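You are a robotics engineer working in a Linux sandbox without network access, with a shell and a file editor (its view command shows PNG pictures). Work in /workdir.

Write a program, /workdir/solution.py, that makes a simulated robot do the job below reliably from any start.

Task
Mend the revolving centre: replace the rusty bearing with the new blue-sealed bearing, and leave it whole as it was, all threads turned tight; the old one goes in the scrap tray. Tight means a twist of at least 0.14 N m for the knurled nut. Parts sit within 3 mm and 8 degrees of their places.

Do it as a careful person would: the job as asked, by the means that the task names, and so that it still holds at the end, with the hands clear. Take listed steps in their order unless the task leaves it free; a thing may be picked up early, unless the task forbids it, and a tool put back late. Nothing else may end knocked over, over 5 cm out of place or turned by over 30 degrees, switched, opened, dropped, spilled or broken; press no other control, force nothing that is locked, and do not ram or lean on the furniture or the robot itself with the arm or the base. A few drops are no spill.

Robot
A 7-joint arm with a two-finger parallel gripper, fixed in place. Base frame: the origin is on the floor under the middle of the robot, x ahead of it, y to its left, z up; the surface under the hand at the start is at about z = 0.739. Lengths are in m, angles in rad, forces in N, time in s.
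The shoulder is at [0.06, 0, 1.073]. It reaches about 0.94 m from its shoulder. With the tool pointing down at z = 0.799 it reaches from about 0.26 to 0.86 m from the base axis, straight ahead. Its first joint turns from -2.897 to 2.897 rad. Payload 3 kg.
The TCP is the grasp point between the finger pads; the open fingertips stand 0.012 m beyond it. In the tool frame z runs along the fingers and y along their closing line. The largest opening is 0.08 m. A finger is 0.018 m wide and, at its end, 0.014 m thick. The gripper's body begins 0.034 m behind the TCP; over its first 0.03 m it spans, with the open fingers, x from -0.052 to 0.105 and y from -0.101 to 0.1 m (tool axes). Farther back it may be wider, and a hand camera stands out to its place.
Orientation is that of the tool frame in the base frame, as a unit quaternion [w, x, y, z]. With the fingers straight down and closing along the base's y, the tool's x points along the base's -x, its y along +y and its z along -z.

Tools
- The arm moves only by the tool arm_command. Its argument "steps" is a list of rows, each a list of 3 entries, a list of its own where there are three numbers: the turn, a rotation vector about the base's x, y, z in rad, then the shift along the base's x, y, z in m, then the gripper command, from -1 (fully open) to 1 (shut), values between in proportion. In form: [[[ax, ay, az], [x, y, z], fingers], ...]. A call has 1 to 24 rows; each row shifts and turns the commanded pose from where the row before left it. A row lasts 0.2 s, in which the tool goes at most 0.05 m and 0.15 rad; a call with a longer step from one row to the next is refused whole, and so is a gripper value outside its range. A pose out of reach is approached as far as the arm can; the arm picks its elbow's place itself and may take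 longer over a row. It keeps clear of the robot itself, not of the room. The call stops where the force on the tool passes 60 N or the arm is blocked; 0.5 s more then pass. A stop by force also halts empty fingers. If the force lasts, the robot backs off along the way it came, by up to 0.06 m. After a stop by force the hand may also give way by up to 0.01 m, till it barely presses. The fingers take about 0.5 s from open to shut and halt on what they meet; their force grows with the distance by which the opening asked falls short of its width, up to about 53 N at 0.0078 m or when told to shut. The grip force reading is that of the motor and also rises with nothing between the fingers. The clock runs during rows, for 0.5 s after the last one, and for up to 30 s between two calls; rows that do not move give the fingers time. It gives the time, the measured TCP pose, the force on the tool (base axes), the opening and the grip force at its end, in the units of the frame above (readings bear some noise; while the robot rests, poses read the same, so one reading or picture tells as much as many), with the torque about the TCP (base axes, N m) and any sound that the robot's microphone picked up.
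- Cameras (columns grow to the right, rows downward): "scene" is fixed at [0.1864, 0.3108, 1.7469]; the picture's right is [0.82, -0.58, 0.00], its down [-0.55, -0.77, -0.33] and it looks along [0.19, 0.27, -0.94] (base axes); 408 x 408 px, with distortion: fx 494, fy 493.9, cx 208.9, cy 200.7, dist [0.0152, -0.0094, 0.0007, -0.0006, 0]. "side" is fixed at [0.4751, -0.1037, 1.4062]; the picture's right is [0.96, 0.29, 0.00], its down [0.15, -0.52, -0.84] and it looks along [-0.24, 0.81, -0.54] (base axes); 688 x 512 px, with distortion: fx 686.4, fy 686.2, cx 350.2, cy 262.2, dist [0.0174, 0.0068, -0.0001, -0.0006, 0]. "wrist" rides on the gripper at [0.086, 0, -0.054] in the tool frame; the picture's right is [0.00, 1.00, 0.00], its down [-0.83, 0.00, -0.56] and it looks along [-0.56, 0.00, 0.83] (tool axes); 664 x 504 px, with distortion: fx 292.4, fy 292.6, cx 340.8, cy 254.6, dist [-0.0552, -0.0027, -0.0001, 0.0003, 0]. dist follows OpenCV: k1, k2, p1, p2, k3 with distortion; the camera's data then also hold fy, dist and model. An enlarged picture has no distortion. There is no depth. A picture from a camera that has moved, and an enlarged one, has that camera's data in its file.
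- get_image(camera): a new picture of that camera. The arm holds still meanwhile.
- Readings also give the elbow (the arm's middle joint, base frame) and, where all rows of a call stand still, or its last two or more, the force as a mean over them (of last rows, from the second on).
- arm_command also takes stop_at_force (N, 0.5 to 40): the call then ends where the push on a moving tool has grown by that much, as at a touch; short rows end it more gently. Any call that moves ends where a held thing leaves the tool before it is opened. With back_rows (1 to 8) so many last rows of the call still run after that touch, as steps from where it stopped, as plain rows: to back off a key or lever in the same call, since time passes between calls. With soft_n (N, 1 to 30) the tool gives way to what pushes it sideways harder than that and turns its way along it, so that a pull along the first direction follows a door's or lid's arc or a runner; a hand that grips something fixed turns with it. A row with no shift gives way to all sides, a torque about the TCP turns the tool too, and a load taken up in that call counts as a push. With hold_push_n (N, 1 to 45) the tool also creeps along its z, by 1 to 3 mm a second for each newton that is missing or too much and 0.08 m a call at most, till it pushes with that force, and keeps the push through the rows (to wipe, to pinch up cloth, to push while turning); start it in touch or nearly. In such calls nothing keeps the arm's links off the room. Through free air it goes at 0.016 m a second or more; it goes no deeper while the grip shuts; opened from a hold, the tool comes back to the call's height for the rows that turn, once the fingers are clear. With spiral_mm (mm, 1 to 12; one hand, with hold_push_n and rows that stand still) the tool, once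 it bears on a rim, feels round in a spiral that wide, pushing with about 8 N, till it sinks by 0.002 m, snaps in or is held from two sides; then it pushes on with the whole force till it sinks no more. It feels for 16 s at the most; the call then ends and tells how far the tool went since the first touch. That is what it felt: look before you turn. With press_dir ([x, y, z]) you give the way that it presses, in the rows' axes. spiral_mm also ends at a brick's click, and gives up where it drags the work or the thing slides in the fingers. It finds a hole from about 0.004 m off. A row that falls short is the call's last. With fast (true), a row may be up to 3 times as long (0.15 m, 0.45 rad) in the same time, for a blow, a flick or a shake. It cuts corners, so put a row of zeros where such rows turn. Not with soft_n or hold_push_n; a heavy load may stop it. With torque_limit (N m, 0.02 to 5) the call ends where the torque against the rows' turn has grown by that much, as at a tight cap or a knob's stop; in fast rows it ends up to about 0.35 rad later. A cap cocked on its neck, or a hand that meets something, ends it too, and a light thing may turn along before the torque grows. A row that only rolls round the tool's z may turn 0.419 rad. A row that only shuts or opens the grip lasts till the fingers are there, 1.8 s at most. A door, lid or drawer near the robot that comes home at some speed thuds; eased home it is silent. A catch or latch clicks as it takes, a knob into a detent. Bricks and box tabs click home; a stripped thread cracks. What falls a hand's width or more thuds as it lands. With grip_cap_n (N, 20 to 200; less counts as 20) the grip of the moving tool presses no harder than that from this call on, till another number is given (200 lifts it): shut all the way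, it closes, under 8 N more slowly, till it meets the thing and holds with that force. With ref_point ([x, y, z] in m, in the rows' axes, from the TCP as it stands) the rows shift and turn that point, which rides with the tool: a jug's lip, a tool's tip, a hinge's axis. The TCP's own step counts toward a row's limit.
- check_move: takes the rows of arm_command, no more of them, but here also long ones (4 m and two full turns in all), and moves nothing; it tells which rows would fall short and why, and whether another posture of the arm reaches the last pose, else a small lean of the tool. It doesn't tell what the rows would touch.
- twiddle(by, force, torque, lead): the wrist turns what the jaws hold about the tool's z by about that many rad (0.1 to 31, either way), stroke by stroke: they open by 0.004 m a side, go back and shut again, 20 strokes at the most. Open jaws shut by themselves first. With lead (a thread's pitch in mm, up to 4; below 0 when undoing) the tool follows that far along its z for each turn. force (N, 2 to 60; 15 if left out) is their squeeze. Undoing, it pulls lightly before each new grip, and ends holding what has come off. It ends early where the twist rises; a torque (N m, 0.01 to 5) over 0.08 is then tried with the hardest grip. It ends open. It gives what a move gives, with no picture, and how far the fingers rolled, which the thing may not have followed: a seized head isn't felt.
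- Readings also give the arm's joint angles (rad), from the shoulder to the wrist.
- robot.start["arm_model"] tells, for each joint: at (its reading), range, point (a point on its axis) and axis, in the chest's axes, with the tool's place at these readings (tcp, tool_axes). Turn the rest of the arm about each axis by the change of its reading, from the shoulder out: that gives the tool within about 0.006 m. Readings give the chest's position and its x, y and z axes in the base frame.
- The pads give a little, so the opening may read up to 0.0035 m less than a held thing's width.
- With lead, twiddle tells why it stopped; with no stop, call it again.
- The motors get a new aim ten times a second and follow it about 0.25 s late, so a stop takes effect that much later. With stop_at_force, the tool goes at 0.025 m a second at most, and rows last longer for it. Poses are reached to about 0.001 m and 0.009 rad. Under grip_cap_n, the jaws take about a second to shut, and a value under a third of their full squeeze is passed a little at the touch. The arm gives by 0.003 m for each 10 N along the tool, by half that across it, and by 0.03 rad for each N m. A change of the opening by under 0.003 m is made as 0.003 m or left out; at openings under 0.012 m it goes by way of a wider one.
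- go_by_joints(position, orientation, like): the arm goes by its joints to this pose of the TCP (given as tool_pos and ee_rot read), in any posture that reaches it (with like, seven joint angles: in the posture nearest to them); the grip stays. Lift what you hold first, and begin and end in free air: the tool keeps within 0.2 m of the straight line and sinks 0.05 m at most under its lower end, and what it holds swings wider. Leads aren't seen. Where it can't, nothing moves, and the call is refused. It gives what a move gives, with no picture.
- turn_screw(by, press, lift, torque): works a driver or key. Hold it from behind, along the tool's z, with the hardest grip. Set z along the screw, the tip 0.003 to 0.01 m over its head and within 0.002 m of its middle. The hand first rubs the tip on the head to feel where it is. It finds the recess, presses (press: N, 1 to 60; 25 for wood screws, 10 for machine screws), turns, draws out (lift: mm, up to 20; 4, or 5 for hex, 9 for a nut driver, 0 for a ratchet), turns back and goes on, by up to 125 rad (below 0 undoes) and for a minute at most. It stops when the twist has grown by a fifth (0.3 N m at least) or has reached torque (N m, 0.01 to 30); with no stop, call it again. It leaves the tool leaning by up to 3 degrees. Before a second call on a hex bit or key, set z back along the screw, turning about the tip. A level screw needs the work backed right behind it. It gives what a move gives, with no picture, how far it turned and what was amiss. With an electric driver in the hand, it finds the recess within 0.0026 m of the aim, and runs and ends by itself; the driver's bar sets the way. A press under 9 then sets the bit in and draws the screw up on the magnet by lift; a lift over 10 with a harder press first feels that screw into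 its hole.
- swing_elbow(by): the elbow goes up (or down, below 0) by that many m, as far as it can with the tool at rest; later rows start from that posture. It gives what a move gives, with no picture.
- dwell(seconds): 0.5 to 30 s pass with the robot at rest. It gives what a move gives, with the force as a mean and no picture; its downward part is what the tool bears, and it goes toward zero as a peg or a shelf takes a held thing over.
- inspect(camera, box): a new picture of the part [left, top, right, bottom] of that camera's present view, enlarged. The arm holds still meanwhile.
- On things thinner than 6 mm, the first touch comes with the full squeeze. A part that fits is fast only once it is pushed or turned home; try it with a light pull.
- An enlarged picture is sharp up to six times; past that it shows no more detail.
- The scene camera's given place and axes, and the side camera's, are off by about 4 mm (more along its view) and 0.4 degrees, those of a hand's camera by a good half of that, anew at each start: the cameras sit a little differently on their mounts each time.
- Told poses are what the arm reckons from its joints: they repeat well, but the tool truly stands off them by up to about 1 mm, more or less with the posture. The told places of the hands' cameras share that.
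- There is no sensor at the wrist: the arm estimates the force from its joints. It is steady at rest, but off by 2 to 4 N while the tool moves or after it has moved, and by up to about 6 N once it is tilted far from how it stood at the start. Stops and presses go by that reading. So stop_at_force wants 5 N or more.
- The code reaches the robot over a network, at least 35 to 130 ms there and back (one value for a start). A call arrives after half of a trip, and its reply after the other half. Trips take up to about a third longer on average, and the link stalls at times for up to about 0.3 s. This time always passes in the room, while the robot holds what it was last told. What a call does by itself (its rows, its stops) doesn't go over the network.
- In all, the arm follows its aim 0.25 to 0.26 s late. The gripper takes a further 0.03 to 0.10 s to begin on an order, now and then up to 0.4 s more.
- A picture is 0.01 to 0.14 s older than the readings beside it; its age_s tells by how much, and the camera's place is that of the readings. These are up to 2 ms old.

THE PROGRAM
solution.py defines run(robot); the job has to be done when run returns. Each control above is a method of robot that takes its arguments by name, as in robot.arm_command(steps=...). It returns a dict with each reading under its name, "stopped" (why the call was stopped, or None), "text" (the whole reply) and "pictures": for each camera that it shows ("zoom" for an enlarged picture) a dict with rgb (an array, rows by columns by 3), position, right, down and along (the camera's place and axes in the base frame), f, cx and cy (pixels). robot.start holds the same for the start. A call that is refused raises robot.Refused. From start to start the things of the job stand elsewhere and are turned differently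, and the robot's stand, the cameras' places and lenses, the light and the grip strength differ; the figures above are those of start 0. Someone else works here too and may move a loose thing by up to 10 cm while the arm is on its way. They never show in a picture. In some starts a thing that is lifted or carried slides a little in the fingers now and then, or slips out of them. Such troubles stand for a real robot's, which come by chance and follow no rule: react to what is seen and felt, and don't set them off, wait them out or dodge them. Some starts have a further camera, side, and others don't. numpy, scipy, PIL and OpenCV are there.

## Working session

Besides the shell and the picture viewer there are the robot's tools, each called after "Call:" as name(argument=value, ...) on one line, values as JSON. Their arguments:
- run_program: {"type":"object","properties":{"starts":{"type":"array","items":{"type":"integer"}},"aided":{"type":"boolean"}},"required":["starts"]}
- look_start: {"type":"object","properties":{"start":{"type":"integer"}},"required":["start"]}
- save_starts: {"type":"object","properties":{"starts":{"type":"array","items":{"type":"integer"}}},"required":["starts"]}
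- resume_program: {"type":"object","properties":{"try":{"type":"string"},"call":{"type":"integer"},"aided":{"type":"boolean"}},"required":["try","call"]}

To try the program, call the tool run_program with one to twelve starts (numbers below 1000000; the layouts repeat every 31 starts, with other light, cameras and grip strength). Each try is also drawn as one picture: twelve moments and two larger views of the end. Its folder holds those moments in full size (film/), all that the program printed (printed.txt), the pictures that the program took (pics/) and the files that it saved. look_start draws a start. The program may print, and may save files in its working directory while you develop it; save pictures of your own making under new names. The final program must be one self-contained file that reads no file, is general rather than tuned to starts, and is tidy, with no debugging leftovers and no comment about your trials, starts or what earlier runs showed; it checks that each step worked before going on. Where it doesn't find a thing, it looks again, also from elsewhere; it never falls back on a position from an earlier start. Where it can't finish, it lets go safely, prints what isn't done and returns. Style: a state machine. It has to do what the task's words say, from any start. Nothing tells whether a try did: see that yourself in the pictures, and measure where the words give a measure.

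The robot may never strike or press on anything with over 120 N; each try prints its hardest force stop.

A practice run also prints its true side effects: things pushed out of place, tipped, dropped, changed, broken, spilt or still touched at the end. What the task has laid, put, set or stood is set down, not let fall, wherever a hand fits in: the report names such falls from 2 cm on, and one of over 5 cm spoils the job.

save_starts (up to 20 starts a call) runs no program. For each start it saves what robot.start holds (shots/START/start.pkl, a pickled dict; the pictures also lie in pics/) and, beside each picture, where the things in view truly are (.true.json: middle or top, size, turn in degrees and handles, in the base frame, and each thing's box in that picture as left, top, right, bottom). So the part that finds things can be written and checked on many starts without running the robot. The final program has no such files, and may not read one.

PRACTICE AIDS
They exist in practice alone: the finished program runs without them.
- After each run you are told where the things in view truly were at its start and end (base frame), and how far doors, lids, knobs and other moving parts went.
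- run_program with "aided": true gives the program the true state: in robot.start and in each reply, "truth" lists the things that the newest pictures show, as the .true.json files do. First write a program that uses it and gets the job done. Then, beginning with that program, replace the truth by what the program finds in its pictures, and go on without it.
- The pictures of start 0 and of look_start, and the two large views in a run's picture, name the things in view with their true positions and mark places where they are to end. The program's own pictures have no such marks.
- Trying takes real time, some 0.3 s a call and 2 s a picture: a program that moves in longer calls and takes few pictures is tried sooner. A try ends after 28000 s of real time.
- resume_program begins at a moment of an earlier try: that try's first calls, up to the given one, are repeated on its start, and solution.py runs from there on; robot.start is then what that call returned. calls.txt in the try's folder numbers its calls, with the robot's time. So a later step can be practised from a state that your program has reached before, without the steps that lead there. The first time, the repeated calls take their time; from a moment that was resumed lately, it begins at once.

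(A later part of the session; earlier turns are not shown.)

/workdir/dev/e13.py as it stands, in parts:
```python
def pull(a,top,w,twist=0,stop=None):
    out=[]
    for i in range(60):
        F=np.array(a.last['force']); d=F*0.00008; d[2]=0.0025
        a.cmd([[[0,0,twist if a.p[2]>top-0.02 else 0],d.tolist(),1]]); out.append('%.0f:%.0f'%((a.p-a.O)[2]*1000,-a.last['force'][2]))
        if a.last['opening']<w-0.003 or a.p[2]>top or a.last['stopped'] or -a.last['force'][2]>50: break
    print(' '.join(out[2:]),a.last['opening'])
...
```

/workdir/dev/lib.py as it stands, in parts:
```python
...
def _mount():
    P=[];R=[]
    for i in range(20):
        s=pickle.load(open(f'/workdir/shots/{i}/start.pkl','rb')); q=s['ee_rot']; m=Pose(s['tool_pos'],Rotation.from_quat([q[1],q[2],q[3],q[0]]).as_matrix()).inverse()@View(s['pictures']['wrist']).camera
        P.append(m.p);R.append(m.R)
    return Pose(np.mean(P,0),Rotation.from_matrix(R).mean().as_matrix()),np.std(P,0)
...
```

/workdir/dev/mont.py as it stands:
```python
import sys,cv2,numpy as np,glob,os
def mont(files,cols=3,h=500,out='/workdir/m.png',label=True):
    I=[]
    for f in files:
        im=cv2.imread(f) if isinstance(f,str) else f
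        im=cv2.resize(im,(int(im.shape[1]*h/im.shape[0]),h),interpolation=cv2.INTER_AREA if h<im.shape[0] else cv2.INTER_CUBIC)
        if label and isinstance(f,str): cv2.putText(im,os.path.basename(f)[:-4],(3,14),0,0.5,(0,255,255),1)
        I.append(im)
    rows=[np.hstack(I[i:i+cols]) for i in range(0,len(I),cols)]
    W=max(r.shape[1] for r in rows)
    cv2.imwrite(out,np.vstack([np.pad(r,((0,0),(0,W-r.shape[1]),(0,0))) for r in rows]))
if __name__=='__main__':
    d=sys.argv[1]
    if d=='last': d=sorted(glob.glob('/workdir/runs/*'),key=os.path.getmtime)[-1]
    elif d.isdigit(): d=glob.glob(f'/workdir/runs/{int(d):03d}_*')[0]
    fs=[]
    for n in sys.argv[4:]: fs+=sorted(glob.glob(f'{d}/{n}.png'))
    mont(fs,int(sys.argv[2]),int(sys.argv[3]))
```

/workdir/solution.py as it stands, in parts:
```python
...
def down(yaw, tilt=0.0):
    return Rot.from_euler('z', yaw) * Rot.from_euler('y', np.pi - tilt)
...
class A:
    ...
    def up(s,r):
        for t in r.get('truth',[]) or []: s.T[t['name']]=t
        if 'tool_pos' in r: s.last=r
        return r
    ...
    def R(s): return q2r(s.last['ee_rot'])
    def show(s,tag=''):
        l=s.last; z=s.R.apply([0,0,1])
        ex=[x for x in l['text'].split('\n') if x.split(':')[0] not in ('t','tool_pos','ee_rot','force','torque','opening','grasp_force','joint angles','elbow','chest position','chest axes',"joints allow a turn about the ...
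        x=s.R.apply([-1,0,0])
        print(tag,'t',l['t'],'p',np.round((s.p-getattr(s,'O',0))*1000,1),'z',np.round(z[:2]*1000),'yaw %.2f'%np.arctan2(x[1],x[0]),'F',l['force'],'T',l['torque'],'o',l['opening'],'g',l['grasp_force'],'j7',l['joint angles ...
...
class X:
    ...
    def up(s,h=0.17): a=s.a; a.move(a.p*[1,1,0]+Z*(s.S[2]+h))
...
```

View /workdir/m.png

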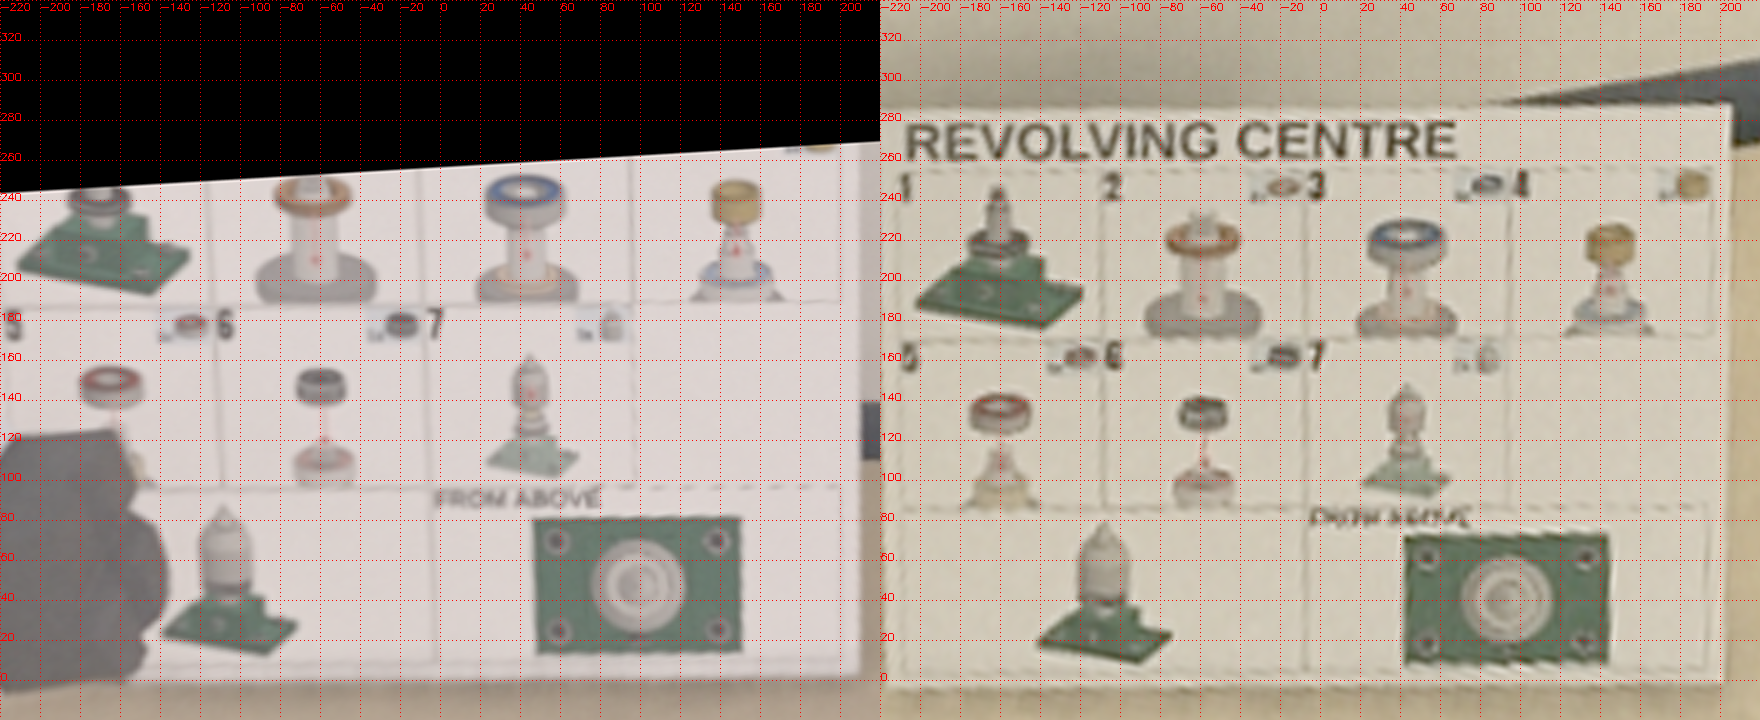

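```bash
cd /workdir && cat > src/00_head.py <<'E'
"""Mend the revolving centre: change its rusty bearing for the blue-sealed one.

A state machine takes the head, nut, red bearing and spacer off the spindle and parks them, lays the
rusty bearing in the scrap tray, and builds the centre up again round the new bearing. Every part is
measured by fitting its shape to the edges in the hand camera's pictures: before it is gripped, in
the hand, and after it is let go. Lengths are in metres; shapes are described in millimetres.
"""
from collections import namedtuple
from copy import copy
from enum import Enum, auto
from itertools import product

import cv2
import numpy as np
from scipy.optimize import minimize
from scipy.spatial import cKDTree
from scipy.spatial.transform import Rotation

MM = 1e-3
UP = np.array([0.0, 0.0, 1.0])
FLAT = np.array([1.0, 1.0, 0.0])


class Dropped(Exception):
    """The held part has left the fingers."""


class Failure(Exception):
    """The job can't go on."""


# ---------------------------------------------------------------------------------------- geometry

def length(v):
    return np.linalg.norm(v, axis=-1)


def unit(v):
    return v / (length(v)[..., None] + 1e-12)


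def wrap(angle, middle=0.0):
    return (angle - middle + np.pi) % (2 * np.pi) - np.pi + middle


def turn(vector):
    return Rotation.from_rotvec(vector).as_matrix()


def turn_vector(matrix):
    return Rotation.from_matrix(matrix).as_rotvec()


def heading(angle):
    return np.stack([np.cos(angle), np.sin(angle), 0 * angle], -1)


def circle(count):
    return heading(np.linspace(0, 2 * np.pi, count, endpoint=False))


def swing(a, b):
    """The shortest turn that takes direction a to direction b."""
    axis = np.cross(a, b)
    return turn(unit(axis) * np.arctan2(length(axis), a @ b))


def grid(x, y, z, step=1.5 * MM):
    """Points that fill a box of these half sizes round the origin."""
    counts = [int(half / step + 1e-6) for half in (x, y, z)]
    return np.array(list(product(*(range(-n, n + 1) for n in counts)))) * step


class Pose:
    """A rigid placement: position p and axes R (columns)."""

    def __init__(self, p, R=None):
        self.p = np.array(p, float)
        self.R = np.eye(3) if R is None else R

    def __call__(self, points):
        return points @ self.R.T + self.p

    def __matmul__(self, other):
        return Pose(self(other.p), self.R @ other.R)

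    def inverse(self):
        return Pose(-self.p @ self.R, self.R.T)

    def local(self, points):
        return (points - self.p) @ self.R

    def shifted(self, by):
        return Pose(self.p + by, self.R)

    def raised_to(self, z):
        return self.shifted(max(0.0, z - self.p[2]) * UP)

    def turned(self, matrix, about):
        return Pose(about + matrix @ (self.p - about), matrix @ self.R)

    @property
    def axis(self):
        return self.R[:, 2]

    @property
    def tilt(self):
        """Angle between the z axis and the vertical line."""
        return np.arccos(min(1.0, abs(self.R[2, 2])))

E
cat > src/10_shapes.py <<'E'

# ------------------------------------------------------------------------------------------ shapes

class Turned:
    """A body of revolution about z, with its origin in the middle of its foot.

    outline: (radius, z) of the outside from foot to top. circles: (radius, z) of the edges that show.
    """

    def __init__(self, outline, circles=(), bore=0.0):
        self.outline = np.array(outline, float) * MM
        self.circles = np.array(circles, float) * MM
        self.bore = bore * MM
        self.shaft = 0.0
        self.radius, self.height = self.outline.max(0)
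        self.middle = self.height / 2 * UP
        self.size = np.hypot(self.radius, self.height / 2)

    def on_shaft(self):
        """The same body with a shaft through its bore, which hides some of it."""
        shape = copy(self)
        shape.shaft = self.bore - 1 * MM
        return shape

    def hulls(self):
        return [np.vstack([r * circle(20) + z * UP for r, z in self.outline])]

    def holds(self, points, skin=0.08 * MM):
        r, z = length(points[..., :2]), points[..., 2]
        outer = [np.interp(z + dz, self.outline[:, 1], self.outline[:, 0], 0, 0) for dz in (-skin, skin)]
        return (r < np.minimum(*outer) - skin) & (r > self.bore + skin) | (r < self.shaft)

    def distance(self, points):
        profile = np.vstack([(0, 0), self.outline, (0, self.height)])
        side = np.diff(profile, axis=0)
        offset = np.c_[length(points[:, :2]), points[:, 2]][:, None] - profile[:-1]
        share = np.clip(np.sum(offset * side, -1) / np.sum(side * side, -1), 0, 1)
        return length(offset - share[..., None] * side).min(1) * np.where(self.holds(points), -1, 1)

    def contour(self, eye):
        """Points and directions of the edges that can be seen from the eye."""
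        points, directions = [], []
        for r, z in self.circles:
            out = circle(int(2.5 * r / MM) + 16)
            points.append(r * out + z * UP)
            directions.append(np.cross(UP, out))
        for (r0, z0), (r1, z1) in zip(self.outline, self.outline[1:]):
            if z1 - z0 < 3 * MM:
                continue
            cosine = (r0 + (r1 - r0) / (z1 - z0) * (eye[2] - z0)) / (length(eye[:2]) + 1e-9)
            for side in (-1, 1) if abs(cosine) < 1 else ():
                out = heading(np.arctan2(eye[1], eye[0]) + side * np.arccos(cosine))
                line = np.linspace(r0 * out + z0 * UP, r1 * out + z1 * UP, int((z1 - z0) / (2 * MM)) + 2)
                points.append(line[1:-1])
                directions.append(unit(line[2:] - line[:-2]))
        points, directions = np.vstack(points), np.vstack(directions)
        steps = np.geomspace(0.7 * MM, 70 * MM, 22)[:, None, None]
        seen = ~self.holds(points + steps * unit(eye - points)).any(0)
        return points[seen], directions[seen]


class Boxes:
    """A body made of boxes, each given by its lowest and its highest corner."""

    def __init__(self, *boxes):
        self.boxes = np.array(boxes, float) * MM

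    def hulls(self):
        return [np.array(list(product(*box.T))) for box in self.boxes]

    def distance(self, points):
        beyond = np.maximum(self.boxes[:, 0] - points[:, None], points[:, None] - self.boxes[:, 1])
        return (length(np.maximum(beyond, 0)) + np.minimum(beyond.max(-1), 0)).min(1)

    def surface(self, spacing):
        faces = []
        for low, high in self.boxes:
            lines = [np.linspace(a, b, int((b - a) / spacing) + 2) for a, b in zip(low, high)]
            points = np.array(list(product(*lines)))
            faces.append(points[(np.isclose(points, low) | np.isclose(points, high)).any(1)])
        return np.vstack(faces)


class Wire:
    """Straight edges, each given by its two ends."""

    def __init__(self, edges):
        lines = [np.linspace(a, b, 16) for a, b in edges]
        self.points = np.vstack([line[1:-1] for line in lines])
        self.directions = np.vstack([unit(line[2:] - line[:-2]) for line in lines])

    def contour(self, eye):
        return self.points, self.directions


def ring(radius, bore, height, seal=(), chamfer=0.65):
    """A chamfered ring, alike on both faces; seal: the radii of further circles on them."""
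    outline = [(radius - chamfer, 0), (radius, chamfer), (radius, height - chamfer), (radius - chamfer, height)]
    inside = [(bore, chamfer), (bore, height - chamfer)]
    return Turned(outline, outline + inside + list(product(seal, (0, height))), bore + chamfer)


# seat: height of the part's foot over the table when it is fitted. free: the height at which it is
# clear of that seat. grip: height of the TCP over its foot, and width: its width, in a straight grip.
Part = namedtuple("Part", "name shape seat free grip width")

HEAD = Part("head", Turned([(26.3, 0), (27, 0.7), (27, 40), (19, 57.2), (11, 57.21), (11, 63), (1, 80.7)],
                           [(27, 0.7), (19, 57.2), (11, 57.21)]), 67 * MM, 80 * MM, 70 * MM, 22 * MM)
NUT = Part("knurled nut", ring(13, 6.3, 12), 105 * MM, 111 * MM, 14.5 * MM, 26 * MM)
RED = Part("red-sealed bearing", ring(16, 7.55, 10, (14.2, 9.5)), 95 * MM, 106 * MM, 11 * MM, 32 * MM)
SPACER = Part("spacer", ring(14, 10.1, 16), 79 * MM, 96 * MM, 14.5 * MM, 28 * MM)
RUSTY = Part("rusty bearing", ring(21, 10.1, 12, (18.4, 12.7)), 67 * MM, 96 * MM, 14.5 * MM, 42 * MM)
BLUE = RUSTY._replace(name="blue-sealed bearing")

SPINDLE = Turned([(27, 0), (27, 62), (17, 62.1), (17, 67), (10, 67.1), (10, 94.5), (7.5, 94.6), (6, 113.2)])
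FIXTURE = Boxes([(-60, -39, 0), (60, 39, 10)], [(-30, -28, 0), (30, 28, 40)],
                [(-53, -33, 0), (53, 33, 18)], [(-7, -36, 0), (7, 36, 33)])
TRAY = Boxes([(-66, -51, 0), (66, 51, 6)], [(-70, -55, 6), (-61, 55, 35)], [(61, -55, 6), (70, 55, 35)],
             [(-70, -55, 6), (70, -46, 35)], [(-70, 46, 6), (70, 55, 35)])
TRAY_FLOOR = 6 * MM

# The leaflet is described in the plane of its sheet, which leans back from the middle of its foot.
LEAFLET = Boxes([(-215, -3, -5), (215, 300, 3)])
LEAFLET_SHEET = Pose(2 * MM * UP, turn([np.radians(62), 0, 0]))
LEAFLET_GREENS = [LEAFLET_SHEET(np.c_[outline, np.zeros(4)] * MM) for outline in (
    [(46, 15), (149, 15), (149, 82), (46, 82)], [(-141, 24), (-88, 14), (-73, 32), (-115, 46)],
    [(-203, 204), (-143, 190), (-123, 212), (-175, 230)])]

# The hand in the tool frame. A finger's y counts from the face of its pad.
FINGERTIP = 12.2 * MM
FINGER = Boxes([(-9, 0, -6), (9, 14.5, 12.2)], [(-10, 8, -14), (10, 21, -6)], [(-10.5, 12, -34), (10.5, 28, -14)])
PALM = Boxes([(-22, -101, -64), (22, 101, -34)])
HAND_BACK = Boxes([(-30, -101, -100), (30, 101, -64)], [(-52, -20, -90), (-20, 20, -40)],
                  [(20, -8, -92), (70, 8, -56)], [(70, -15, -85), (105, 15, -42)],
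                  [(-43, -43, -260), (43, 43, -100)], [(0, -80, -145), (80, 0, -108)])
PAD_EDGES = np.array([[(9, 1, 9.35), (9, 13, 9.35)], [(9, 9.45, 9), (9, 9.45, -5)], [(9, 14.3, 9), (9, 14.3, -5)],
                      [(8, 8.25, -5.7), (-8, 8.25, -5.7)], [(-9, 0.5, -5.55), (-9, 8, -5.55)]]) * MM
FINGER_POINTS = FINGER.surface(5 * MM)
BODY_POINTS = np.vstack([PALM.surface(8 * MM), HAND_BACK.surface(11 * MM)])


def both_fingers(points, opening):
    """Points of one finger, placed on the two fingers at this opening."""
    points = np.asarray(points) + [0, opening / 2, 0]
    return np.concatenate([points, points * [1, -1, 1]])

E
cat > src/20_vision.py <<'E'

# ------------------------------------------------------------------------------------------ vision

Fit = namedtuple("Fit", "pose score")
GOOD_FIT = 0.6      # share of a shape's edges that has to show in the picture


class View:
    """An enlarged picture (these have no distortion) with its camera."""

    EDGE_TURN = 12.0    # pixels that count as much as half a radian between two edges
    DIRECTIONS = 12

    def __init__(self, picture):
        self.rgb = np.asarray(picture["rgb"], np.float32)
        self.camera = Pose(picture["position"], np.array([picture[k] for k in ("right", "down", "along")], float).T)
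        self.f = picture["f"]
        self.middle = np.array([picture["cx"], picture["cy"]])
        self.hidden = np.zeros(self.rgb.shape[:2], bool)
        self.tool = None
        self._edges = None

    def project(self, points):
        local = self.camera.local(points)
        return self.middle + self.f * local[..., :2] / np.maximum(local[..., 2:], 0.01)

    def on_level(self, pixel, z):
        """Where the ray through a pixel reaches the height z."""
        ray = self.camera.R @ np.r_[(pixel - self.middle) / self.f, 1]
        return self.camera.p + ray * (z - self.camera.p[2]) / min(ray[2], -0.05)

    def scale(self, point):
        """Pixels per metre at a point."""
        return self.f / max(self.camera.local(point)[2], 0.01)

    def silhouette(self, hulls, pose, margin=0):
        """Mask of convex solids, widened by so many pixels."""
        mask = np.zeros(self.hidden.shape, np.uint8)
        for points in hulls:
            outline = cv2.convexHull(np.round(self.project(pose(points)) * 8).astype(np.int32))
            cv2.fillConvexPoly(mask, outline, 1, shift=3)
        return (cv2.dilate(mask, None, iterations=margin) if margin else mask) > 0

    def lookup(self, mask, points):
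        """The mask's values where these points appear; False outside the picture."""
        u, v = np.moveaxis(np.round(self.project(points)).astype(int), -1, 0)
        inside = (u >= 0) & (v >= 0) & (u < mask.shape[1]) & (v < mask.shape[0])
        return inside & mask[v * inside, u * inside]

    def gradient(self, blur):
        image = cv2.GaussianBlur(np.sqrt(self.rgb + 10), (0, 0), blur)
        gx, gy = (cv2.Sobel(image, cv2.CV_32F, *order) for order in ((1, 0), (0, 1)))
        strongest = np.argmax(gx * gx + gy * gy, 2)[..., None]
        return [100 * np.take_along_axis(g, strongest, 2)[..., 0] for g in (gx, gy)]

    def edge_key(self, pixels, normals):
        x, y = normals.T
        return np.c_[pixels, self.EDGE_TURN * np.c_[x * x - y * y, 2 * x * y]]

    @property
    def edges(self):
        """Search tree over the picture's edge points and their directions."""
        if self._edges is None:
            gx, gy = self.gradient(1.3)
            floor = max(30.0, 4 * np.percentile(np.hypot(gx, gy), 30))
            found = cv2.Canny(gx.astype(np.int16), gy.astype(np.int16), floor, 1.8 * floor, L2gradient=True)
            v, u = np.nonzero((found > 0) & ~self.hidden)
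            keys = self.edge_key(np.c_[u, v], unit(np.c_[gx[v, u], gy[v, u]]))
            self._edges = cKDTree(np.vstack([keys, np.zeros(4)]))
        return self._edges

    def direction(self, keys):
        return np.arctan2(keys[:, 3], keys[:, 2]) / (2 * np.pi) * self.DIRECTIONS

    def nearness(self, width):
        """For each edge direction a map that is 1 on such edges and 0 from width pixels away."""
        u, v = self.edges.data[:, :2].astype(int).T
        maps = []
        for k in range(self.DIRECTIONS):
            like = (self.direction(self.edges.data) - k + 1) % self.DIRECTIONS < 2
            blank = np.ones(self.hidden.shape, np.uint8)
            blank[v[like], u[like]] = 0
            distance = np.minimum(cv2.distanceTransform(blank, cv2.DIST_L2, 3), width)
            maps.append(np.pad(1 - (distance[1:-1, 1:-1] / width) ** 2, 1))
        return np.array(maps)

    def trace(self, shape, pose):
        """A shape's visible edge points: in space, in the picture, and their normals there."""
        points, directions = shape.contour(pose.local(self.camera.p))
        ahead, points = pose(points + 1e-4 * directions), pose(points)
        pixels, seen = self.project(points), self.lookup(~self.hidden, points)
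        normals = unit(self.project(ahead) - pixels)[:, ::-1] * [1, -1]
        return points[seen], pixels[seen], normals[seen]

    def coloured(self, colour):
        """Mask of what is red, green or blue, compared with the bulk of the picture."""
        r, g, b = np.moveaxis(np.log(cv2.GaussianBlur(self.rgb, (0, 0), 0.8) + 8), 2, 0)
        plain = ~self.hidden & (abs(r - g) < 0.35) & (g >= np.percentile(g, 30))
        red, blue = (c - g - np.median((c - g)[plain]) for c in (r, b))
        masks = {"red": red > 0.45, "green": (red < -0.17) & (blue < 0.35), "blue": (blue > 0.35) & (red < 0)}
        return masks[colour] & ~self.hidden

    def blobs(self, mask, z, smallest, largest):
        """Middles, at the height z, of the mask's patches whose extent lies in the given range."""
        mask = cv2.morphologyEx(mask.astype(np.uint8), cv2.MORPH_CLOSE, np.ones((3, 3)))
        spots = []
        for outline in cv2.findContours(mask, cv2.RETR_LIST, cv2.CHAIN_APPROX_SIMPLE)[0]:
            pixel, radius = cv2.minEnclosingCircle(outline)
            spot = self.on_level(np.array(pixel), z)
            if cv2.contourArea(outline, oriented=True) < 0 and smallest < 2 * radius / self.scale(spot) < largest:
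                spots.append(spot)
        return spots


def refine(shape, view, pose, slack):
    """Draw a shape onto the nearest edges. slack: how far it may go along and about its own axes."""
    start = pose
    for width in np.r_[np.geomspace(1.5, 0.25, 9), [0.25] * 3] * MM:
        points, pixels, normals = view.trace(shape, pose)
        sigma = max(1.5, width * view.scale(pose.p))
        distance, index = view.edges.query(view.edge_key(pixels, normals))
        gap = np.sum((view.edges.data[index, :2] - pixels) * normals, 1) / sigma
        weight = np.exp(-0.5 * gap ** 2) * (distance < 2 * sigma + 2)
        along = np.stack([np.sum((view.project(points + 1e-5 * axis) - pixels) * normals, 1) / 1e-5
                          for axis in pose.R.T], 1)
        slope = np.c_[along, np.cross(pose.local(points), along)] / sigma
        gone = np.r_[(pose.p - start.p) @ pose.R, turn_vector(start.R.T @ pose.R)]
        stiffness = 1 / np.maximum(slack, 1e-6) ** 2
        step = np.linalg.solve(slope.T * weight @ slope + np.diag(stiffness), slope.T * weight @ gap - stiffness * gone)
        pose = pose @ Pose(step[:3], turn(step[3:]))
    return Fit(pose, weight.sum() / max(len(weight), 80))


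def match(shape, view, guesses, shifts, slack):
    """Best fit of a shape's edges among the guessed poses, each tried with all the given shifts."""
    nearness = view.nearness(1.2 * MM * view.scale(guesses[0].p) + 1)
    trials = []
    for guess in guesses:
        points, pixels, normals = view.trace(shape, guess)
        some = slice(None, None, len(points) // 80 + 1)
        k = np.round(view.direction(view.edge_key(pixels, normals)[some])).astype(int) % view.DIRECTIONS
        u, v = np.moveaxis(np.round(view.project(points[some] + shifts[:, None])).astype(int), -1, 0)
        total = nearness[k, v.clip(0, nearness.shape[1] - 1), u.clip(0, nearness.shape[2] - 1)].sum(1)
        for _ in range(4):
            best = np.argmax(total)
            trials.append(Fit(guess.shifted(shifts[best]), total[best] / max(len(k), 30)))
            total[length(shifts - shifts[best]) < 2.5 * MM] = -1
    trials.sort(key=lambda trial: -trial.score)
    return max((refine(shape, view, trial.pose, slack) for trial in trials[:10]), key=lambda fit: fit.score)


def match_colour(view, mask, hulls, guesses, covers=()):
    """Slide and turn a body on the table till its silhouette, less what covers it, lies on the mask."""
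    def moved(guess, x):
        return guess.turned(turn(x[2] * 0.15 * UP), guess(hulls[0].mean(0))).shifted(x * 0.01 * FLAT)

    def share(pose):
        shown = view.silhouette(hulls, pose) & ~view.silhouette(covers, pose)
        hits = np.count_nonzero(shown & mask) + 0.5 * np.count_nonzero(shown & view.hidden)
        return hits / (np.count_nonzero(shown) + 50)

    fits = []
    for guess in sorted(guesses, key=share)[-3:]:
        best = minimize(lambda x: -share(moved(guess, x)), np.zeros(3), method="Nelder-Mead",
                        options={"initial_simplex": np.eye(4, 3), "xatol": 0.03, "fatol": 0.002})
        fits.append(Fit(moved(guess, best.x), -best.fun))
    return max(fits, key=lambda fit: fit.score, default=Fit(None, 0.0))


class Eyes:
    """Takes enlarged pictures. The hand camera's place is corrected by where it sees the finger pads."""

    def __init__(self, robot, arm):
        self.robot, self.arm = robot, arm
        self.lenses = {name: robot.start["pictures"][name] for name in ("scene", "wrist")}
        self.mount = arm.pose.inverse() @ View(self.lenses["wrist"]).camera
        self.offset = np.zeros(3)

    def box(self, camera, point, radius):
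        """The part of the camera's picture that holds a ball, or None if that is out of sight."""
        lens = View(self.lenses[camera])
        size = np.array(lens.hidden.shape[::-1])
        if point is None:
            return [0, 0, *size.tolist()]
        if camera == "wrist":
            lens.camera = self.arm.pose @ self.mount.shifted(self.offset)
        rim = point + radius * circle(12) @ swing(UP, unit(lens.camera.p - point)).T
        pixels = np.clip(lens.project(rim) - lens.middle, -1.5 * lens.f, 1.5 * lens.f)
        bend = self.lenses[camera].get("dist", [0.0])[0] * (length(pixels) / lens.f) ** 2
        pixels = np.clip(lens.middle + pixels * (1 + bend[:, None]), 0, size).astype(int)
        return np.r_[pixels.min(0), pixels.max(0)].tolist() if np.ptp(pixels, axis=0).min() >= 16 else None

    def look(self, point=None, radius=None, camera="wrist"):
        """A picture of a ball round the point, else of all that the camera sees."""
        box = self.box(camera, point, radius) or self.box(camera, None, None)
        view = View(self.robot.inspect(camera=camera, box=box)["pictures"]["zoom"])
        if camera == "wrist":
            view.tool = view.camera @ self.mount.inverse()
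            view.camera = view.camera.shifted(view.tool.R @ self.offset)
            view.hidden = view.silhouette([*both_fingers(FINGER.hulls(), self.arm.opening), *PALM.hulls()], view.tool, 2)
        return view

    def calibrate(self):
        self.offset = np.zeros(3)
        view = self.look(self.arm.pose.p, self.arm.opening / 2 + 0.018)
        view.hidden[:] = False
        pads = Wire(both_fingers(PAD_EDGES, self.arm.opening))
        fit = match(pads, view, [view.tool], grid(0.012, 0.012, 0.012), [0.01] * 3 + [0] * 3)
        self.offset = -view.tool.local(fit.pose.p)
        return fit.score > 0.7

E
cat > src/30_arm.py <<'E'

# --------------------------------------------------------------------------------------------- arm

SHOULDER = np.array([0.06, 0.0, 1.073])
UPPER_ARM, FOREARM, WRIST_OFFSET, HAND_LENGTH = 0.3266, 0.3928, 0.088, 0.2069
ROLL_RANGE = (-1.6, 3.0)    # usable yaw of the hand, counted from the direction of the arm
WIDE_OPEN = 0.08


def azimuth(point):
    return np.arctan2(point[1] - SHOULDER[1], point[0] - SHOULDER[0])


def hand_pose(position, roll=0.0, lean=0.0):
    """Fingers down. With no roll the camera is on the robot's side; a positive lean lifts it."""
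    return Pose(position, turn((azimuth(position) + roll) * UP) @ turn([0, np.pi + lean, 0]))


def roll_of(pose):
    return wrap(np.arctan2(-pose.R[0, 1], pose.R[1, 1]) - azimuth(pose.p), np.mean(ROLL_RANGE))


def within_reach(pose):
    """Whether the arm, elbow up, takes this pose without stretching out or straightening its wrist."""
    forearm = heading(azimuth(pose.p))
    for _ in range(4):
        across = unit(forearm - (forearm @ pose.axis) * pose.axis)
        span = pose.p - HAND_LENGTH * pose.axis - WRIST_OFFSET * across - SHOULDER
        bend = np.arccos(min(1.0, (span @ span + FOREARM ** 2 - UPPER_ARM ** 2) / (2 * length(span) * FOREARM)))
        forearm = turn(bend * unit(np.cross(UP, span))) @ unit(span)
    roll = wrap(np.arctan2(-across @ pose.R[:, 1], -across @ pose.R[:, 0]), np.mean(ROLL_RANGE))
    return (0.28 < length(span) < 0.71 and -0.6 < forearm @ pose.axis < 0.93
            and ROLL_RANGE[0] - 0.2 < roll < ROLL_RANGE[1] + 0.3)


def between(start, goal, step=0.045, turn_step=0.14):
    """Poses on the way to a goal; the hand rolls the way round that the wrist can."""
    yaw = roll_of(goal) + azimuth(goal.p) - roll_of(start) - azimuth(start.p)
    rest = turn_vector(turn(-yaw * UP) @ goal.R @ start.R.T)
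    count = int(max(length(goal.p - start.p) / step, (length(rest) + abs(yaw)) / turn_step)) + 1
    return [Pose(start.p + s * (goal.p - start.p), turn(s * yaw * UP) @ turn(s * rest) @ start.R)
            for s in np.arange(1, count + 1) / count]


class Arm:
    """Moves the hand. pose is where it is; aim is where it would be if nothing pushed on it."""

    def __init__(self, robot):
        self.robot = robot
        self.read(robot.start)
        self.aim = self.pose
        self.jaws = WIDE_OPEN
        self.held_width = None

    def read(self, reply):
        w, x, y, z = reply["ee_rot"]
        self.pose = Pose(reply["tool_pos"], Rotation.from_quat([x, y, z, w]).as_matrix())
        self.force = np.array(reply["force"], float)
        self.opening = reply["opening"]

    def follow(self, poses, **options):
        """Go through the poses, one a row. Returns why the arm stopped early, or None."""
        stopped = None
        while poses and not stopped:
            rows = []
            for pose in poses[:24]:
                rows.append([turn_vector(pose.R @ self.aim.R.T).round(6).tolist(),
                             (pose.p - self.aim.p).round(6).tolist(), 1 - 2 * float(self.jaws) / WIDE_OPEN])
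                self.aim = pose
            reply = self.robot.arm_command(steps=rows, **options)
            self.read(reply)
            poses, stopped = poses[24:], reply["stopped"]
            if not stopped and (length(self.pose.p - self.aim.p) > 0.02
                                or length(turn_vector(self.pose.R @ self.aim.R.T)) > 0.15):
                stopped = "the arm fell short"
        if stopped:
            self.aim = self.pose
        if self.held_width and (self.opening < self.held_width - 5 * MM or "left the tool" in (stopped or "")):
            self.held_width = None
            raise Dropped
        return stopped

    def move(self, *goals):
        poses = [self.aim]
        for goal in goals:
            if goal is goals[-1] or length(goal.p - poses[-1].p) > 1e-4 or not np.allclose(goal.R, poses[-1].R):
                poses += between(poses[-1], goal)
        return self.follow(poses[1:] + poses[-1:])

    def feel(self, goal, step=3 * MM, force=8):
        """Go slowly toward a goal, but stop at a touch."""
        return self.follow(between(self.aim, goal, step), stop_at_force=force)

    def settle(self):
        """In free air: take out the last error of the pose."""
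        goal = self.aim
        for _ in range(4):
            shift, spin = goal.p - self.pose.p, turn_vector(goal.R @ self.pose.R.T)
            if length(shift) < 0.5 * MM and length(spin) < 0.008 or length(shift) > 0.02:
                break
            self.follow([Pose(goal.p + 0.7 * shift, turn(0.7 * spin) @ goal.R)])
            self.aim = goal

    def roll_to(self, roll):
        """Spin the upright hand about its own axis."""
        by = roll - roll_of(self.aim)
        count = int(abs(by) / 0.4) + 1
        self.follow([self.aim.turned(turn(by * k / count * UP), self.aim.p) for k in range(1, count + 1)])

    def set_jaws(self, opening):
        self.held_width = None
        if self.jaws != opening:
            self.jaws = opening
            self.follow([self.aim])

    def shut(self, width, squeeze=WIDE_OPEN):
        """Close on something of this width; tells whether it is there."""
        self.set_jaws(max(0.0, width - squeeze))
        if -4.5 * MM < self.opening - width < 2 * MM:
            self.held_width = self.opening
        return self.held_width is not None

    def twiddle(self, **options):
        reply = self.robot.twiddle(**options)
        self.read(reply)
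        self.aim, self.jaws, self.held_width = self.pose, self.opening, None
        return reply["text"]

E
cat > src/40_bench.py <<'E'

# ------------------------------------------------------------------------------------------- bench

Grasp = namedtuple("Grasp", "pose width opening")


class Bench:
    """What is known about the things on the table, and the plans that follow from it."""

    def __init__(self):
        self.fixture = None     # the origin lies on the table, under the spindle
        self.tray = None
        self.leaflet = None
        self.places = {}        # poses of the parts that are neither held nor lost
        self.bare_table = []    # views, each with its mask of bare table

    @property
    def table(self):
        return self.fixture.p[2]

    def things(self):
        things = [(FIXTURE, self.fixture), (SPINDLE, self.fixture), (TRAY, self.tray),
                  (LEAFLET, self.leaflet and self.leaflet @ LEAFLET_SHEET)]
        things += [(part.shape, pose) for part, pose in self.places.items()]
        return [(shape, pose) for shape, pose in things if pose is not None]

    def on_spindle(self, part, pose):
        offset = pose.p - self.fixture.p
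        return length(offset[:2]) < 5 * MM and pose.tilt < 0.3 and part.seat - 4 * MM < offset[2] < 116 * MM

    def in_tray(self, part, pose):
        x, y, z = self.tray.local(pose(part.shape.middle))
        return abs(x) < 0.05 and abs(y) < 0.035 and z < 0.02 and pose.tilt < 0.15

    def distance(self, points):
        """Distance of each point from the nearest thing."""
        return np.min([shape.distance(pose.local(points)) for shape, pose in self.things()], 0)

    def room(self, hand, opening):
        """Clearance of the hand's body, which is known less well, or of its fingers if that is less."""
        body = hand(BODY_POINTS)
        fingers = self.distance(hand(both_fingers(FINGER_POINTS, opening))).min()
        above = body[:, 2].min() - self.table - 4 * MM
        if min(fingers, above) < 0:
            return min(fingers, above)
        return min(fingers, above, self.distance(body).min() - 4 * MM)

    def way(self, start, goal, opening, load=()):
        """The lowest way between two poses that passes over everything; load: points that the hand holds."""
        points = np.vstack([BODY_POINTS[::2], both_fingers(FINGER_POINTS, opening), *load])
        level = min(start.p[2], goal.p[2])
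        if length((goal.p - start.p)[:2]) > 5 * MM or length(turn_vector(goal.R @ start.R.T)) > 0.06:
            while level < self.table + 0.24 and any(
                    self.distance(pose(points)).min() < 5 * MM or pose(points)[:, 2].min() < self.table + 5 * MM
                    for pose in between(start.raised_to(level), goal.raised_to(level), 0.012)):
                level += 8 * MM
        return [start.raised_to(level), goal.raised_to(level), goal]

    def map_table(self, view):
        """Note where a view shows bare table: the smooth patch that reaches round the fixture."""
        steep = np.hypot(*view.gradient(1.0))
        smooth = (steep < max(60.0, 6 * np.percentile(steep, 25))) & ~view.hidden
        smooth = cv2.erode(smooth.astype(np.uint8), None)
        _, labels, stats, _ = cv2.connectedComponentsWithStats(smooth, connectivity=4)
        around = self.fixture.p + grid(0.25, 0.25, 0, 0.01)
        largest = 1 + np.argsort(-stats[1:, cv2.CC_STAT_AREA])[:5]
        bare = labels == max(largest, key=lambda label: view.lookup(labels == label, around).sum())
        bare = cv2.morphologyEx(bare.astype(np.uint8), cv2.MORPH_CLOSE, np.ones((7, 7))) > 0
        self.bare_table.append((view, bare))
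        return bare

    def strays(self, view):
        """Places on the table where a view shows something that isn't accounted for."""
        odd = ~self.map_table(view) & ~view.hidden
        for shape, pose in self.things():
            odd &= ~view.silhouette(shape.hulls(), pose, 3)
        odd = cv2.morphologyEx(odd.astype(np.uint8), cv2.MORPH_OPEN, np.ones((7, 7)))
        spots = view.blobs(odd, self.table + 0.012, 0.015, 0.16)
        return [spot for spot in spots if 0.25 < length((spot - SHOULDER)[:2]) < 0.95]

    def viewpoints(self, part, pose, roll):
        """Poses of the hand from which its camera sees a part from near by."""
        top = pose(part.shape.middle) * FLAT + pose(part.shape.hulls()[0])[:, 2].max() * UP
        if self.on_spindle(part, pose):
            over = self.fixture.p * FLAT + max(top[2] + 0.025, self.table + SPINDLE.height + 0.02) * UP
            yield from (hand_pose(over, r) for r in (roll, 1.0, -1.0))
            return
        for r in (roll, 1.0, -1.0):
            hands = (hand_pose(top + rise * UP - back * heading(azimuth(top)), r)
                     for rise, back in product((0.035, 0.07, 0.11, 0.17), (0, 0.03, 0.06, 0.09, 0.13, -0.05))
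                     if abs(back) < rise)
            hand = next((hand for hand in hands if within_reach(hand) and self.room(hand, WIDE_OPEN) > 0.012), None)
            if hand:
                yield hand

    def grasps(self, part, pose):
        """Ways to take a loose part across its diameter, as (cost, pose of the hand, width)."""
        lowest = pose(part.shape.hulls()[0])[:, 2].min()
        middle = pose(0.028 * UP if part is HEAD else part.shape.middle)
        if pose.tilt < 0.1:
            rolls = np.arange(ROLL_RANGE[0], ROLL_RANGE[1] + 0.3, 0.2)
        else:
            along = np.arctan2(pose.axis[1], pose.axis[0]) - azimuth(middle)
            rolls = wrap(along + np.array([0, np.pi]), np.mean(ROLL_RANGE))
        for roll, lean, aside in product(rolls, np.arange(-7, 8) * 0.1, (0, 4 * MM, -4 * MM)):
            hand = hand_pose(middle, roll, lean)
            pitch = np.arctan2(pose.axis @ hand.R[:, 0], -pose.axis @ hand.axis)
            width, depth = part.width, part.grip - pose.local(middle)[2]
            if part is not HEAD:
                pitch = wrap(2 * pitch) / 2
            elif abs(pitch) > 0.08:
                width, depth = 2 * part.shape.radius, 8 * MM
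            over_floor = (9 * MM * abs(np.sin(lean)) + aside * np.sin(lean) + lowest + MM - middle[2]) / np.cos(lean)
            depth = max(depth, FINGERTIP + over_floor)
            cost = (pitch if pitch > 0 else -1.5 * pitch) + 0.03 * abs(roll) + 60 * abs(aside)
            yield cost, hand @ Pose([-aside, 0, -depth]), width

    def plan_grasp(self, part):
        """The squarest grasp that has room, or None."""
        pose = self.places[part]
        if self.on_spindle(part, pose):
            return Grasp(hand_pose(pose(part.grip * UP)), part.width, part.width + 0.014)
        best, lowest_cost = None, np.inf
        del self.places[part]
        for cost, hand, width in sorted(self.grasps(part, pose), key=lambda grasp: grasp[0]):
            if cost >= lowest_cost:
                break
            if not within_reach(hand) or part.shape.distance(pose.local(hand(BODY_POINTS))).min() < 2 * MM:
                continue
            for play, penalty in ((0.016, 0.0), (0.007, 0.05)):
                room = self.room(hand, width + play)
                total = cost + penalty + 40 * max(0.0, 8 * MM - room)
                if room > 0.5 * MM and total < lowest_cost:
                    best, lowest_cost = Grasp(hand, width, width + play), total
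        self.places[part] = pose
        return best

    def parking_spots(self, part, near):
        """Free places on the table where the hand can work from any side, the nearest first."""
        spots = self.fixture.p + grid(0.4, 0.4, 0, 0.02)
        reach = length((spots - SHOULDER)[:, :2])
        patch = spots[:, None] + np.vstack([0.05 * circle(16), 0.025 * circle(8), np.zeros(3)])
        bare = np.any([view.lookup(mask, patch) for view, mask in self.bare_table], 0).all(1)
        free = bare & (0.45 < reach) & (reach < 0.75) & (length(spots - self.fixture.p) > 0.145)
        free &= self.distance(spots + 0.01 * UP) > part.shape.radius + 0.045
        for other, pose in self.places.items():
            if HEAD in (part, other):
                free &= length((spots - pose.p)[:, :2]) > 0.15
        if part is HEAD:
            free &= length(spots - self.tray.p) > 0.16
        return sorted(spots[free], key=lambda spot: length((spot - near)[:2]))

    def plan_set_down(self, part, hold, opening, spots, roll):
        """A pose of the hand that rests the held part, as upright as it can, on one of the spots."""
        pitch = np.arctan2(hold.axis[0], -hold.axis[2])
        rolls = sorted(np.r_[roll, np.arange(*ROLL_RANGE, 0.3)], key=lambda r: abs(r - roll))
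        for lean in np.linspace(pitch, 0, int(abs(pitch) / 0.08) + 1):
            for spot, r in product(spots, rolls):
                hand = hand_pose(spot, r, lean)
                held = hand @ hold
                foot = held(part.shape.middle) * FLAT + held(part.shape.hulls()[0])[:, 2].min() * UP
                hand = hand.shifted(spot - foot)
                tips = hand(both_fingers(FINGER_POINTS, opening))[:, 2].min()
                hand = hand.shifted(max(0.0, spot[2] - tips) * UP)
                if hand(BODY_POINTS)[:, 2].min() < self.table + 5 * MM:
                    break
                if within_reach(hand) and self.room(hand.shifted(4 * MM * UP), opening) > 3 * MM:
                    return hand
        return None

E
cat > src/50_job.py <<'E'

# --------------------------------------------------------------------------------------------- job

class Goal(Enum):
    PARKED = "take off the"
    SCRAPPED = "lay in the scrap tray the"
    FITTED = "fit the"


class State(Enum):
    SURVEY = auto()
    LOCATE = auto()
    SEARCH = auto()
    GRIP = auto()
    UNSCREW = auto()
    PULL_OFF = auto()
    SET_DOWN = auto()
    OFFER_UP = auto()
    PRESS_HOME = auto()
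    RUN_DOWN = auto()
    TIGHTEN = auto()
    LET_GO = auto()
    WITHDRAW = auto()
    GIVE_UP = auto()
    DONE = auto()


STEPS = ([(part, Goal.PARKED) for part in (HEAD, NUT, RED, SPACER)] + [(RUSTY, Goal.SCRAPPED)]
         + [(part, Goal.FITTED) for part in (BLUE, SPACER, RED, NUT, HEAD)])
TRIES_PER_STEP = 16
ROUGH_TABLE = 0.739
NUT_PITCH = 1 * MM
NUT_TORQUE = 0.3    # N m; twice what is asked, as the arm's estimate is rough
SEATED = 0.9 * MM


class Job:
    """The state machine. Each state is a method that does its work and returns the next state."""

    def __init__(self, robot):
        self.robot = robot
        self.arm = Arm(robot)
        self.eyes = Eyes(robot, self.arm)
        self.bench = Bench()
        self.steps = list(STEPS)
        self.tries = 0
        self.hold = None        # pose of the held part in the tool frame
        self.last_seen = None   # where the part in work was seen last
        self.nut_tight = False

    @property
    def part(self):
        return self.steps[0][0]

    @property
    def goal(self):
        return self.steps[0][1]

    def run(self):
        state = State.SURVEY
        while state is not State.DONE:
            try:
                state = getattr(self, state.name.lower())()
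            except Dropped:
                print(f"The {self.part.name} slipped out of the fingers.")
                self.bench.places[self.part] = self.arm.pose @ self.hold
                self.hold, state = None, State.LET_GO
            except (Failure, self.robot.Refused) as trouble:
                print(f"Stopping: {trouble}")
                state = State.DONE if state is State.GIVE_UP else State.GIVE_UP
        for part, goal in self.steps:
            print(f"Not done: {goal.value} {part.name}.")

    # ---- states

    def survey(self):
        """Find the fixture with the head on it, the tray, the leaflet and the new bearing."""
        bench, views = self.bench, []
        self.arm.set_jaws(0.05)
        if not any(self.eyes.calibrate() for camera in self.lookouts() if camera == "wrist"):
            raise Failure("the hand camera doesn't see the finger pads")
        self.arm.set_jaws(WIDE_OPEN)
        for camera in self.lookouts():
            views.append((self.eyes.look(camera=camera), camera))
            bench.fixture = bench.fixture or self.find_fixture(*views[-1])
            if bench.fixture:
                bench.tray = bench.tray or self.find_tray(views[-1][0])
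                bench.leaflet = bench.leaflet or self.find_leaflet(views[-1][0])
                if BLUE not in bench.places:
                    spots = views[-1][0].blobs(views[-1][0].coloured("blue"), bench.table + 0.012, 0.02, 0.07)
                    self.find_part(BLUE, spots, camera)
            if bench.tray and bench.leaflet and len(views) >= 2:
                break
        if not bench.tray:
            raise Failure("the revolving centre or the scrap tray isn't to be seen")
        for view, _ in views:
            bench.map_table(view)
        bench.places[HEAD] = Pose(bench.fixture.p + HEAD.seat * UP)
        return State.LOCATE

    def locate(self):
        """Measure where the part in work is, and decide what it needs."""
        part, bench = self.part, self.bench
        self.tries += 1
        if self.tries > TRIES_PER_STEP:
            raise Failure(f"too many tries with the {part.name}")
        pose = self.measure(part)
        if pose is None:
            return State.SEARCH
        on_spindle, height = bench.on_spindle(part, pose), pose.p[2] - bench.table
        if self.goal is Goal.PARKED:
            done = abs(height) < 3 * MM and pose.tilt < 0.1 and length(pose.p - bench.fixture.p) > 0.12
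        elif self.goal is Goal.SCRAPPED:
            done = not on_spindle and self.laid_down and self.check_tray() and bench.in_tray(part, pose)
        else:
            done = on_spindle and height < part.seat + SEATED and pose.tilt < 0.06
            if part is NUT and on_spindle and not (done and self.nut_tight):
                return State.TIGHTEN if height < part.seat + 1.2 * NUT_PITCH else State.RUN_DOWN
        if not done:
            return State.GRIP
        self.steps.pop(0)
        self.tries, self.last_seen = 0, None
        return State.LOCATE if self.steps else State.WITHDRAW

    def search(self):
        """Look for the part in work all over the table, from one place after another."""
        part, bench = self.part, self.bench
        near = bench.fixture.p if self.last_seen is None else self.last_seen
        for camera in self.lookouts():
            view = self.eyes.look(camera=camera)
            bench.tray = (camera == "wrist" and self.find_tray(view)) or bench.tray
            spots = sorted(bench.strays(view), key=lambda spot: length(spot - near))
            if self.find_part(part, spots[:5], camera):
                return State.LOCATE
            if self.find_part(part, [bench.fixture.p + 0.02 * UP, bench.tray.p + 0.012 * UP], camera, 0.075):
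                return State.LOCATE
        raise Failure(f"the {part.name} isn't to be found")

    def grip(self):
        part, arm, bench = self.part, self.arm, self.bench
        pose, grasp = bench.places[part], bench.plan_grasp(part)
        if grasp is None:
            raise Failure(f"the hand can't get at the {part.name}")
        self.travel(grasp.pose.shifted(0.022 * UP))
        arm.set_jaws(grasp.opening)
        arm.settle()
        if arm.feel(grasp.pose, 5 * MM) and length(arm.pose.p - grasp.pose.p) > 2 * MM:
            return State.LET_GO
        self.laid_down = False
        self.unloaded = arm.force
        if not arm.shut(grasp.width):
            return State.LET_GO
        self.hold = arm.pose.inverse() @ bench.places.pop(part)
        if not self.measure_hold():
            return State.LET_GO
        if bench.on_spindle(part, pose):
            if self.goal is Goal.FITTED:
                return State.PRESS_HOME
            return State.UNSCREW if part is NUT else State.PULL_OFF
        return State.OFFER_UP if self.goal is Goal.FITTED and self.held_square() else State.SET_DOWN

    def unscrew(self):
        """Undo the nut stroke by stroke, till it follows a light pull."""
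        arm = self.arm
        for _ in range(16):
            rise = (ROLL_RANGE[1] - roll_of(arm.aim)) / (2 * np.pi) * NUT_PITCH
            arm.roll_to(ROLL_RANGE[1])
            start, before = arm.aim, arm.pose.p[2]
            if self.held_height() > NUT.free - 2.5 * MM:
                arm.move(start.shifted(3.5 * MM * UP))
                if arm.pose.p[2] - before > 2 * MM:
                    return State.PULL_OFF
            arm.jaws, arm.held_width = NUT.width + 0.012, None
            arm.move(start.shifted(rise * UP * (self.held_height() < NUT.free)))
            arm.roll_to(ROLL_RANGE[0])
            if not arm.shut(NUT.width):
                break
        return State.LET_GO

    def pull_off(self):
        part, arm = self.part, self.arm
        if part is not NUT and not self.work_along(part.free):
            return State.LET_GO
        if arm.feel(arm.aim.shifted((self.over_spindle() - self.held_height()) * UP), 5 * MM, 15):
            return State.LET_GO
        return State.SET_DOWN

    def set_down(self):
        """Rest the held part in the tray if it belongs there, else on a free place of the table."""
        part, arm, bench = self.part, self.arm, self.bench
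        for _ in range(3):
            hand = self.plan_set_down()
            self.travel(hand.shifted((0.04 if part is RUSTY else 0.012) * UP))
            tray = bench.tray
            if part is not RUSTY or self.check_tray() and length(bench.tray.p - tray.p) < 0.012:
                break
        before = (arm.pose @ self.hold)(part.shape.hulls()[0])[:, 2].min()
        self.measure_hold()
        sunk = before - (arm.pose @ self.hold)(part.shape.hulls()[0])[:, 2].min()
        rest = hand.shifted((sunk - 1.5 * MM) * UP)
        for _ in range(2):
            arm.feel(rest)
            self.laid_down = arm.pose.p[2] - rest.p[2] < 5 * MM
            if self.laid_down:
                break
        return State.LET_GO

    def offer_up(self):
        """Bring the held part over the spindle, line it up, and lower it to the start of its seat."""
        part, arm = self.part, self.arm
        self.travel(self.lined_up(self.over_spindle()))
        if not (self.measure_hold() and self.held_square()):
            return State.SET_DOWN
        arm.move(self.lined_up(self.over_spindle() - 2 * MM))
        arm.settle()
        self.unloaded = arm.force
        arm.feel(self.lined_up(part.free - (1.5 * MM if part is NUT else 0)), 1.5 * MM if part is NUT else 3 * MM, 7)
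        return State.LET_GO if part is NUT else State.PRESS_HOME

    def press_home(self):
        self.work_along(self.part.seat)
        return State.LET_GO

    def run_down(self):
        """Spin the nut down its thread with a light grip, to a little short of its seat."""
        arm, bench = self.arm, self.bench
        height = bench.places[NUT].p[2] - bench.table
        arm.set_jaws(NUT.width + 0.012)
        self.hold = Pose(NUT.grip * UP, turn([0, np.pi, 0]))
        while height > NUT.seat + 0.35 * NUT_PITCH:
            stroke = min(np.ptp(ROLL_RANGE), ((height - NUT.seat) / NUT_PITCH - 0.25) * 2 * np.pi)
            arm.roll_to(ROLL_RANGE[1])
            arm.move(hand_pose(bench.fixture.p + (height + NUT.grip) * UP, ROLL_RANGE[1]))
            if not arm.shut(NUT.width, 5 * MM):
                break
            arm.move(arm.aim.shifted(-MM * UP))
            arm.roll_to(ROLL_RANGE[1] - stroke)
            arm.set_jaws(NUT.width + 0.012)
            height -= stroke / (2 * np.pi) * NUT_PITCH
        arm.roll_to(0.0)
        return State.LET_GO

    def tighten(self):
        arm = self.arm
        arm.set_jaws(NUT.width + 0.008)
        arm.move(hand_pose(self.bench.fixture.p + (NUT.seat + NUT.grip + MM) * UP, roll_of(arm.aim)))
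        arm.settle()
        told = arm.twiddle(by=3 * np.pi, force=30, torque=NUT_TORQUE, lead=NUT_PITCH / MM)
        self.nut_tight = "rose to the torque" in told
        arm.roll_to(0.0)
        return State.LET_GO

    def let_go(self):
        """Take the load off the hand, open it and draw it straight up."""
        arm = self.arm
        if self.hold:
            arm.move(arm.pose)
            self.bench.places[self.part] = arm.pose @ self.hold
        self.hold = None
        arm.set_jaws(min(WIDE_OPEN, max(arm.opening, self.part.width) + 0.01))
        arm.move(arm.aim.shifted(0.025 * UP))
        return State.LOCATE

    def withdraw(self):
        next(self.lookouts())
        print("The revolving centre is mended.")
        return State.DONE

    def give_up(self):
        """Rest what the hand holds on whatever is under it, let go and draw back."""
        arm = self.arm
        arm.held_width = None
        if self.hold:
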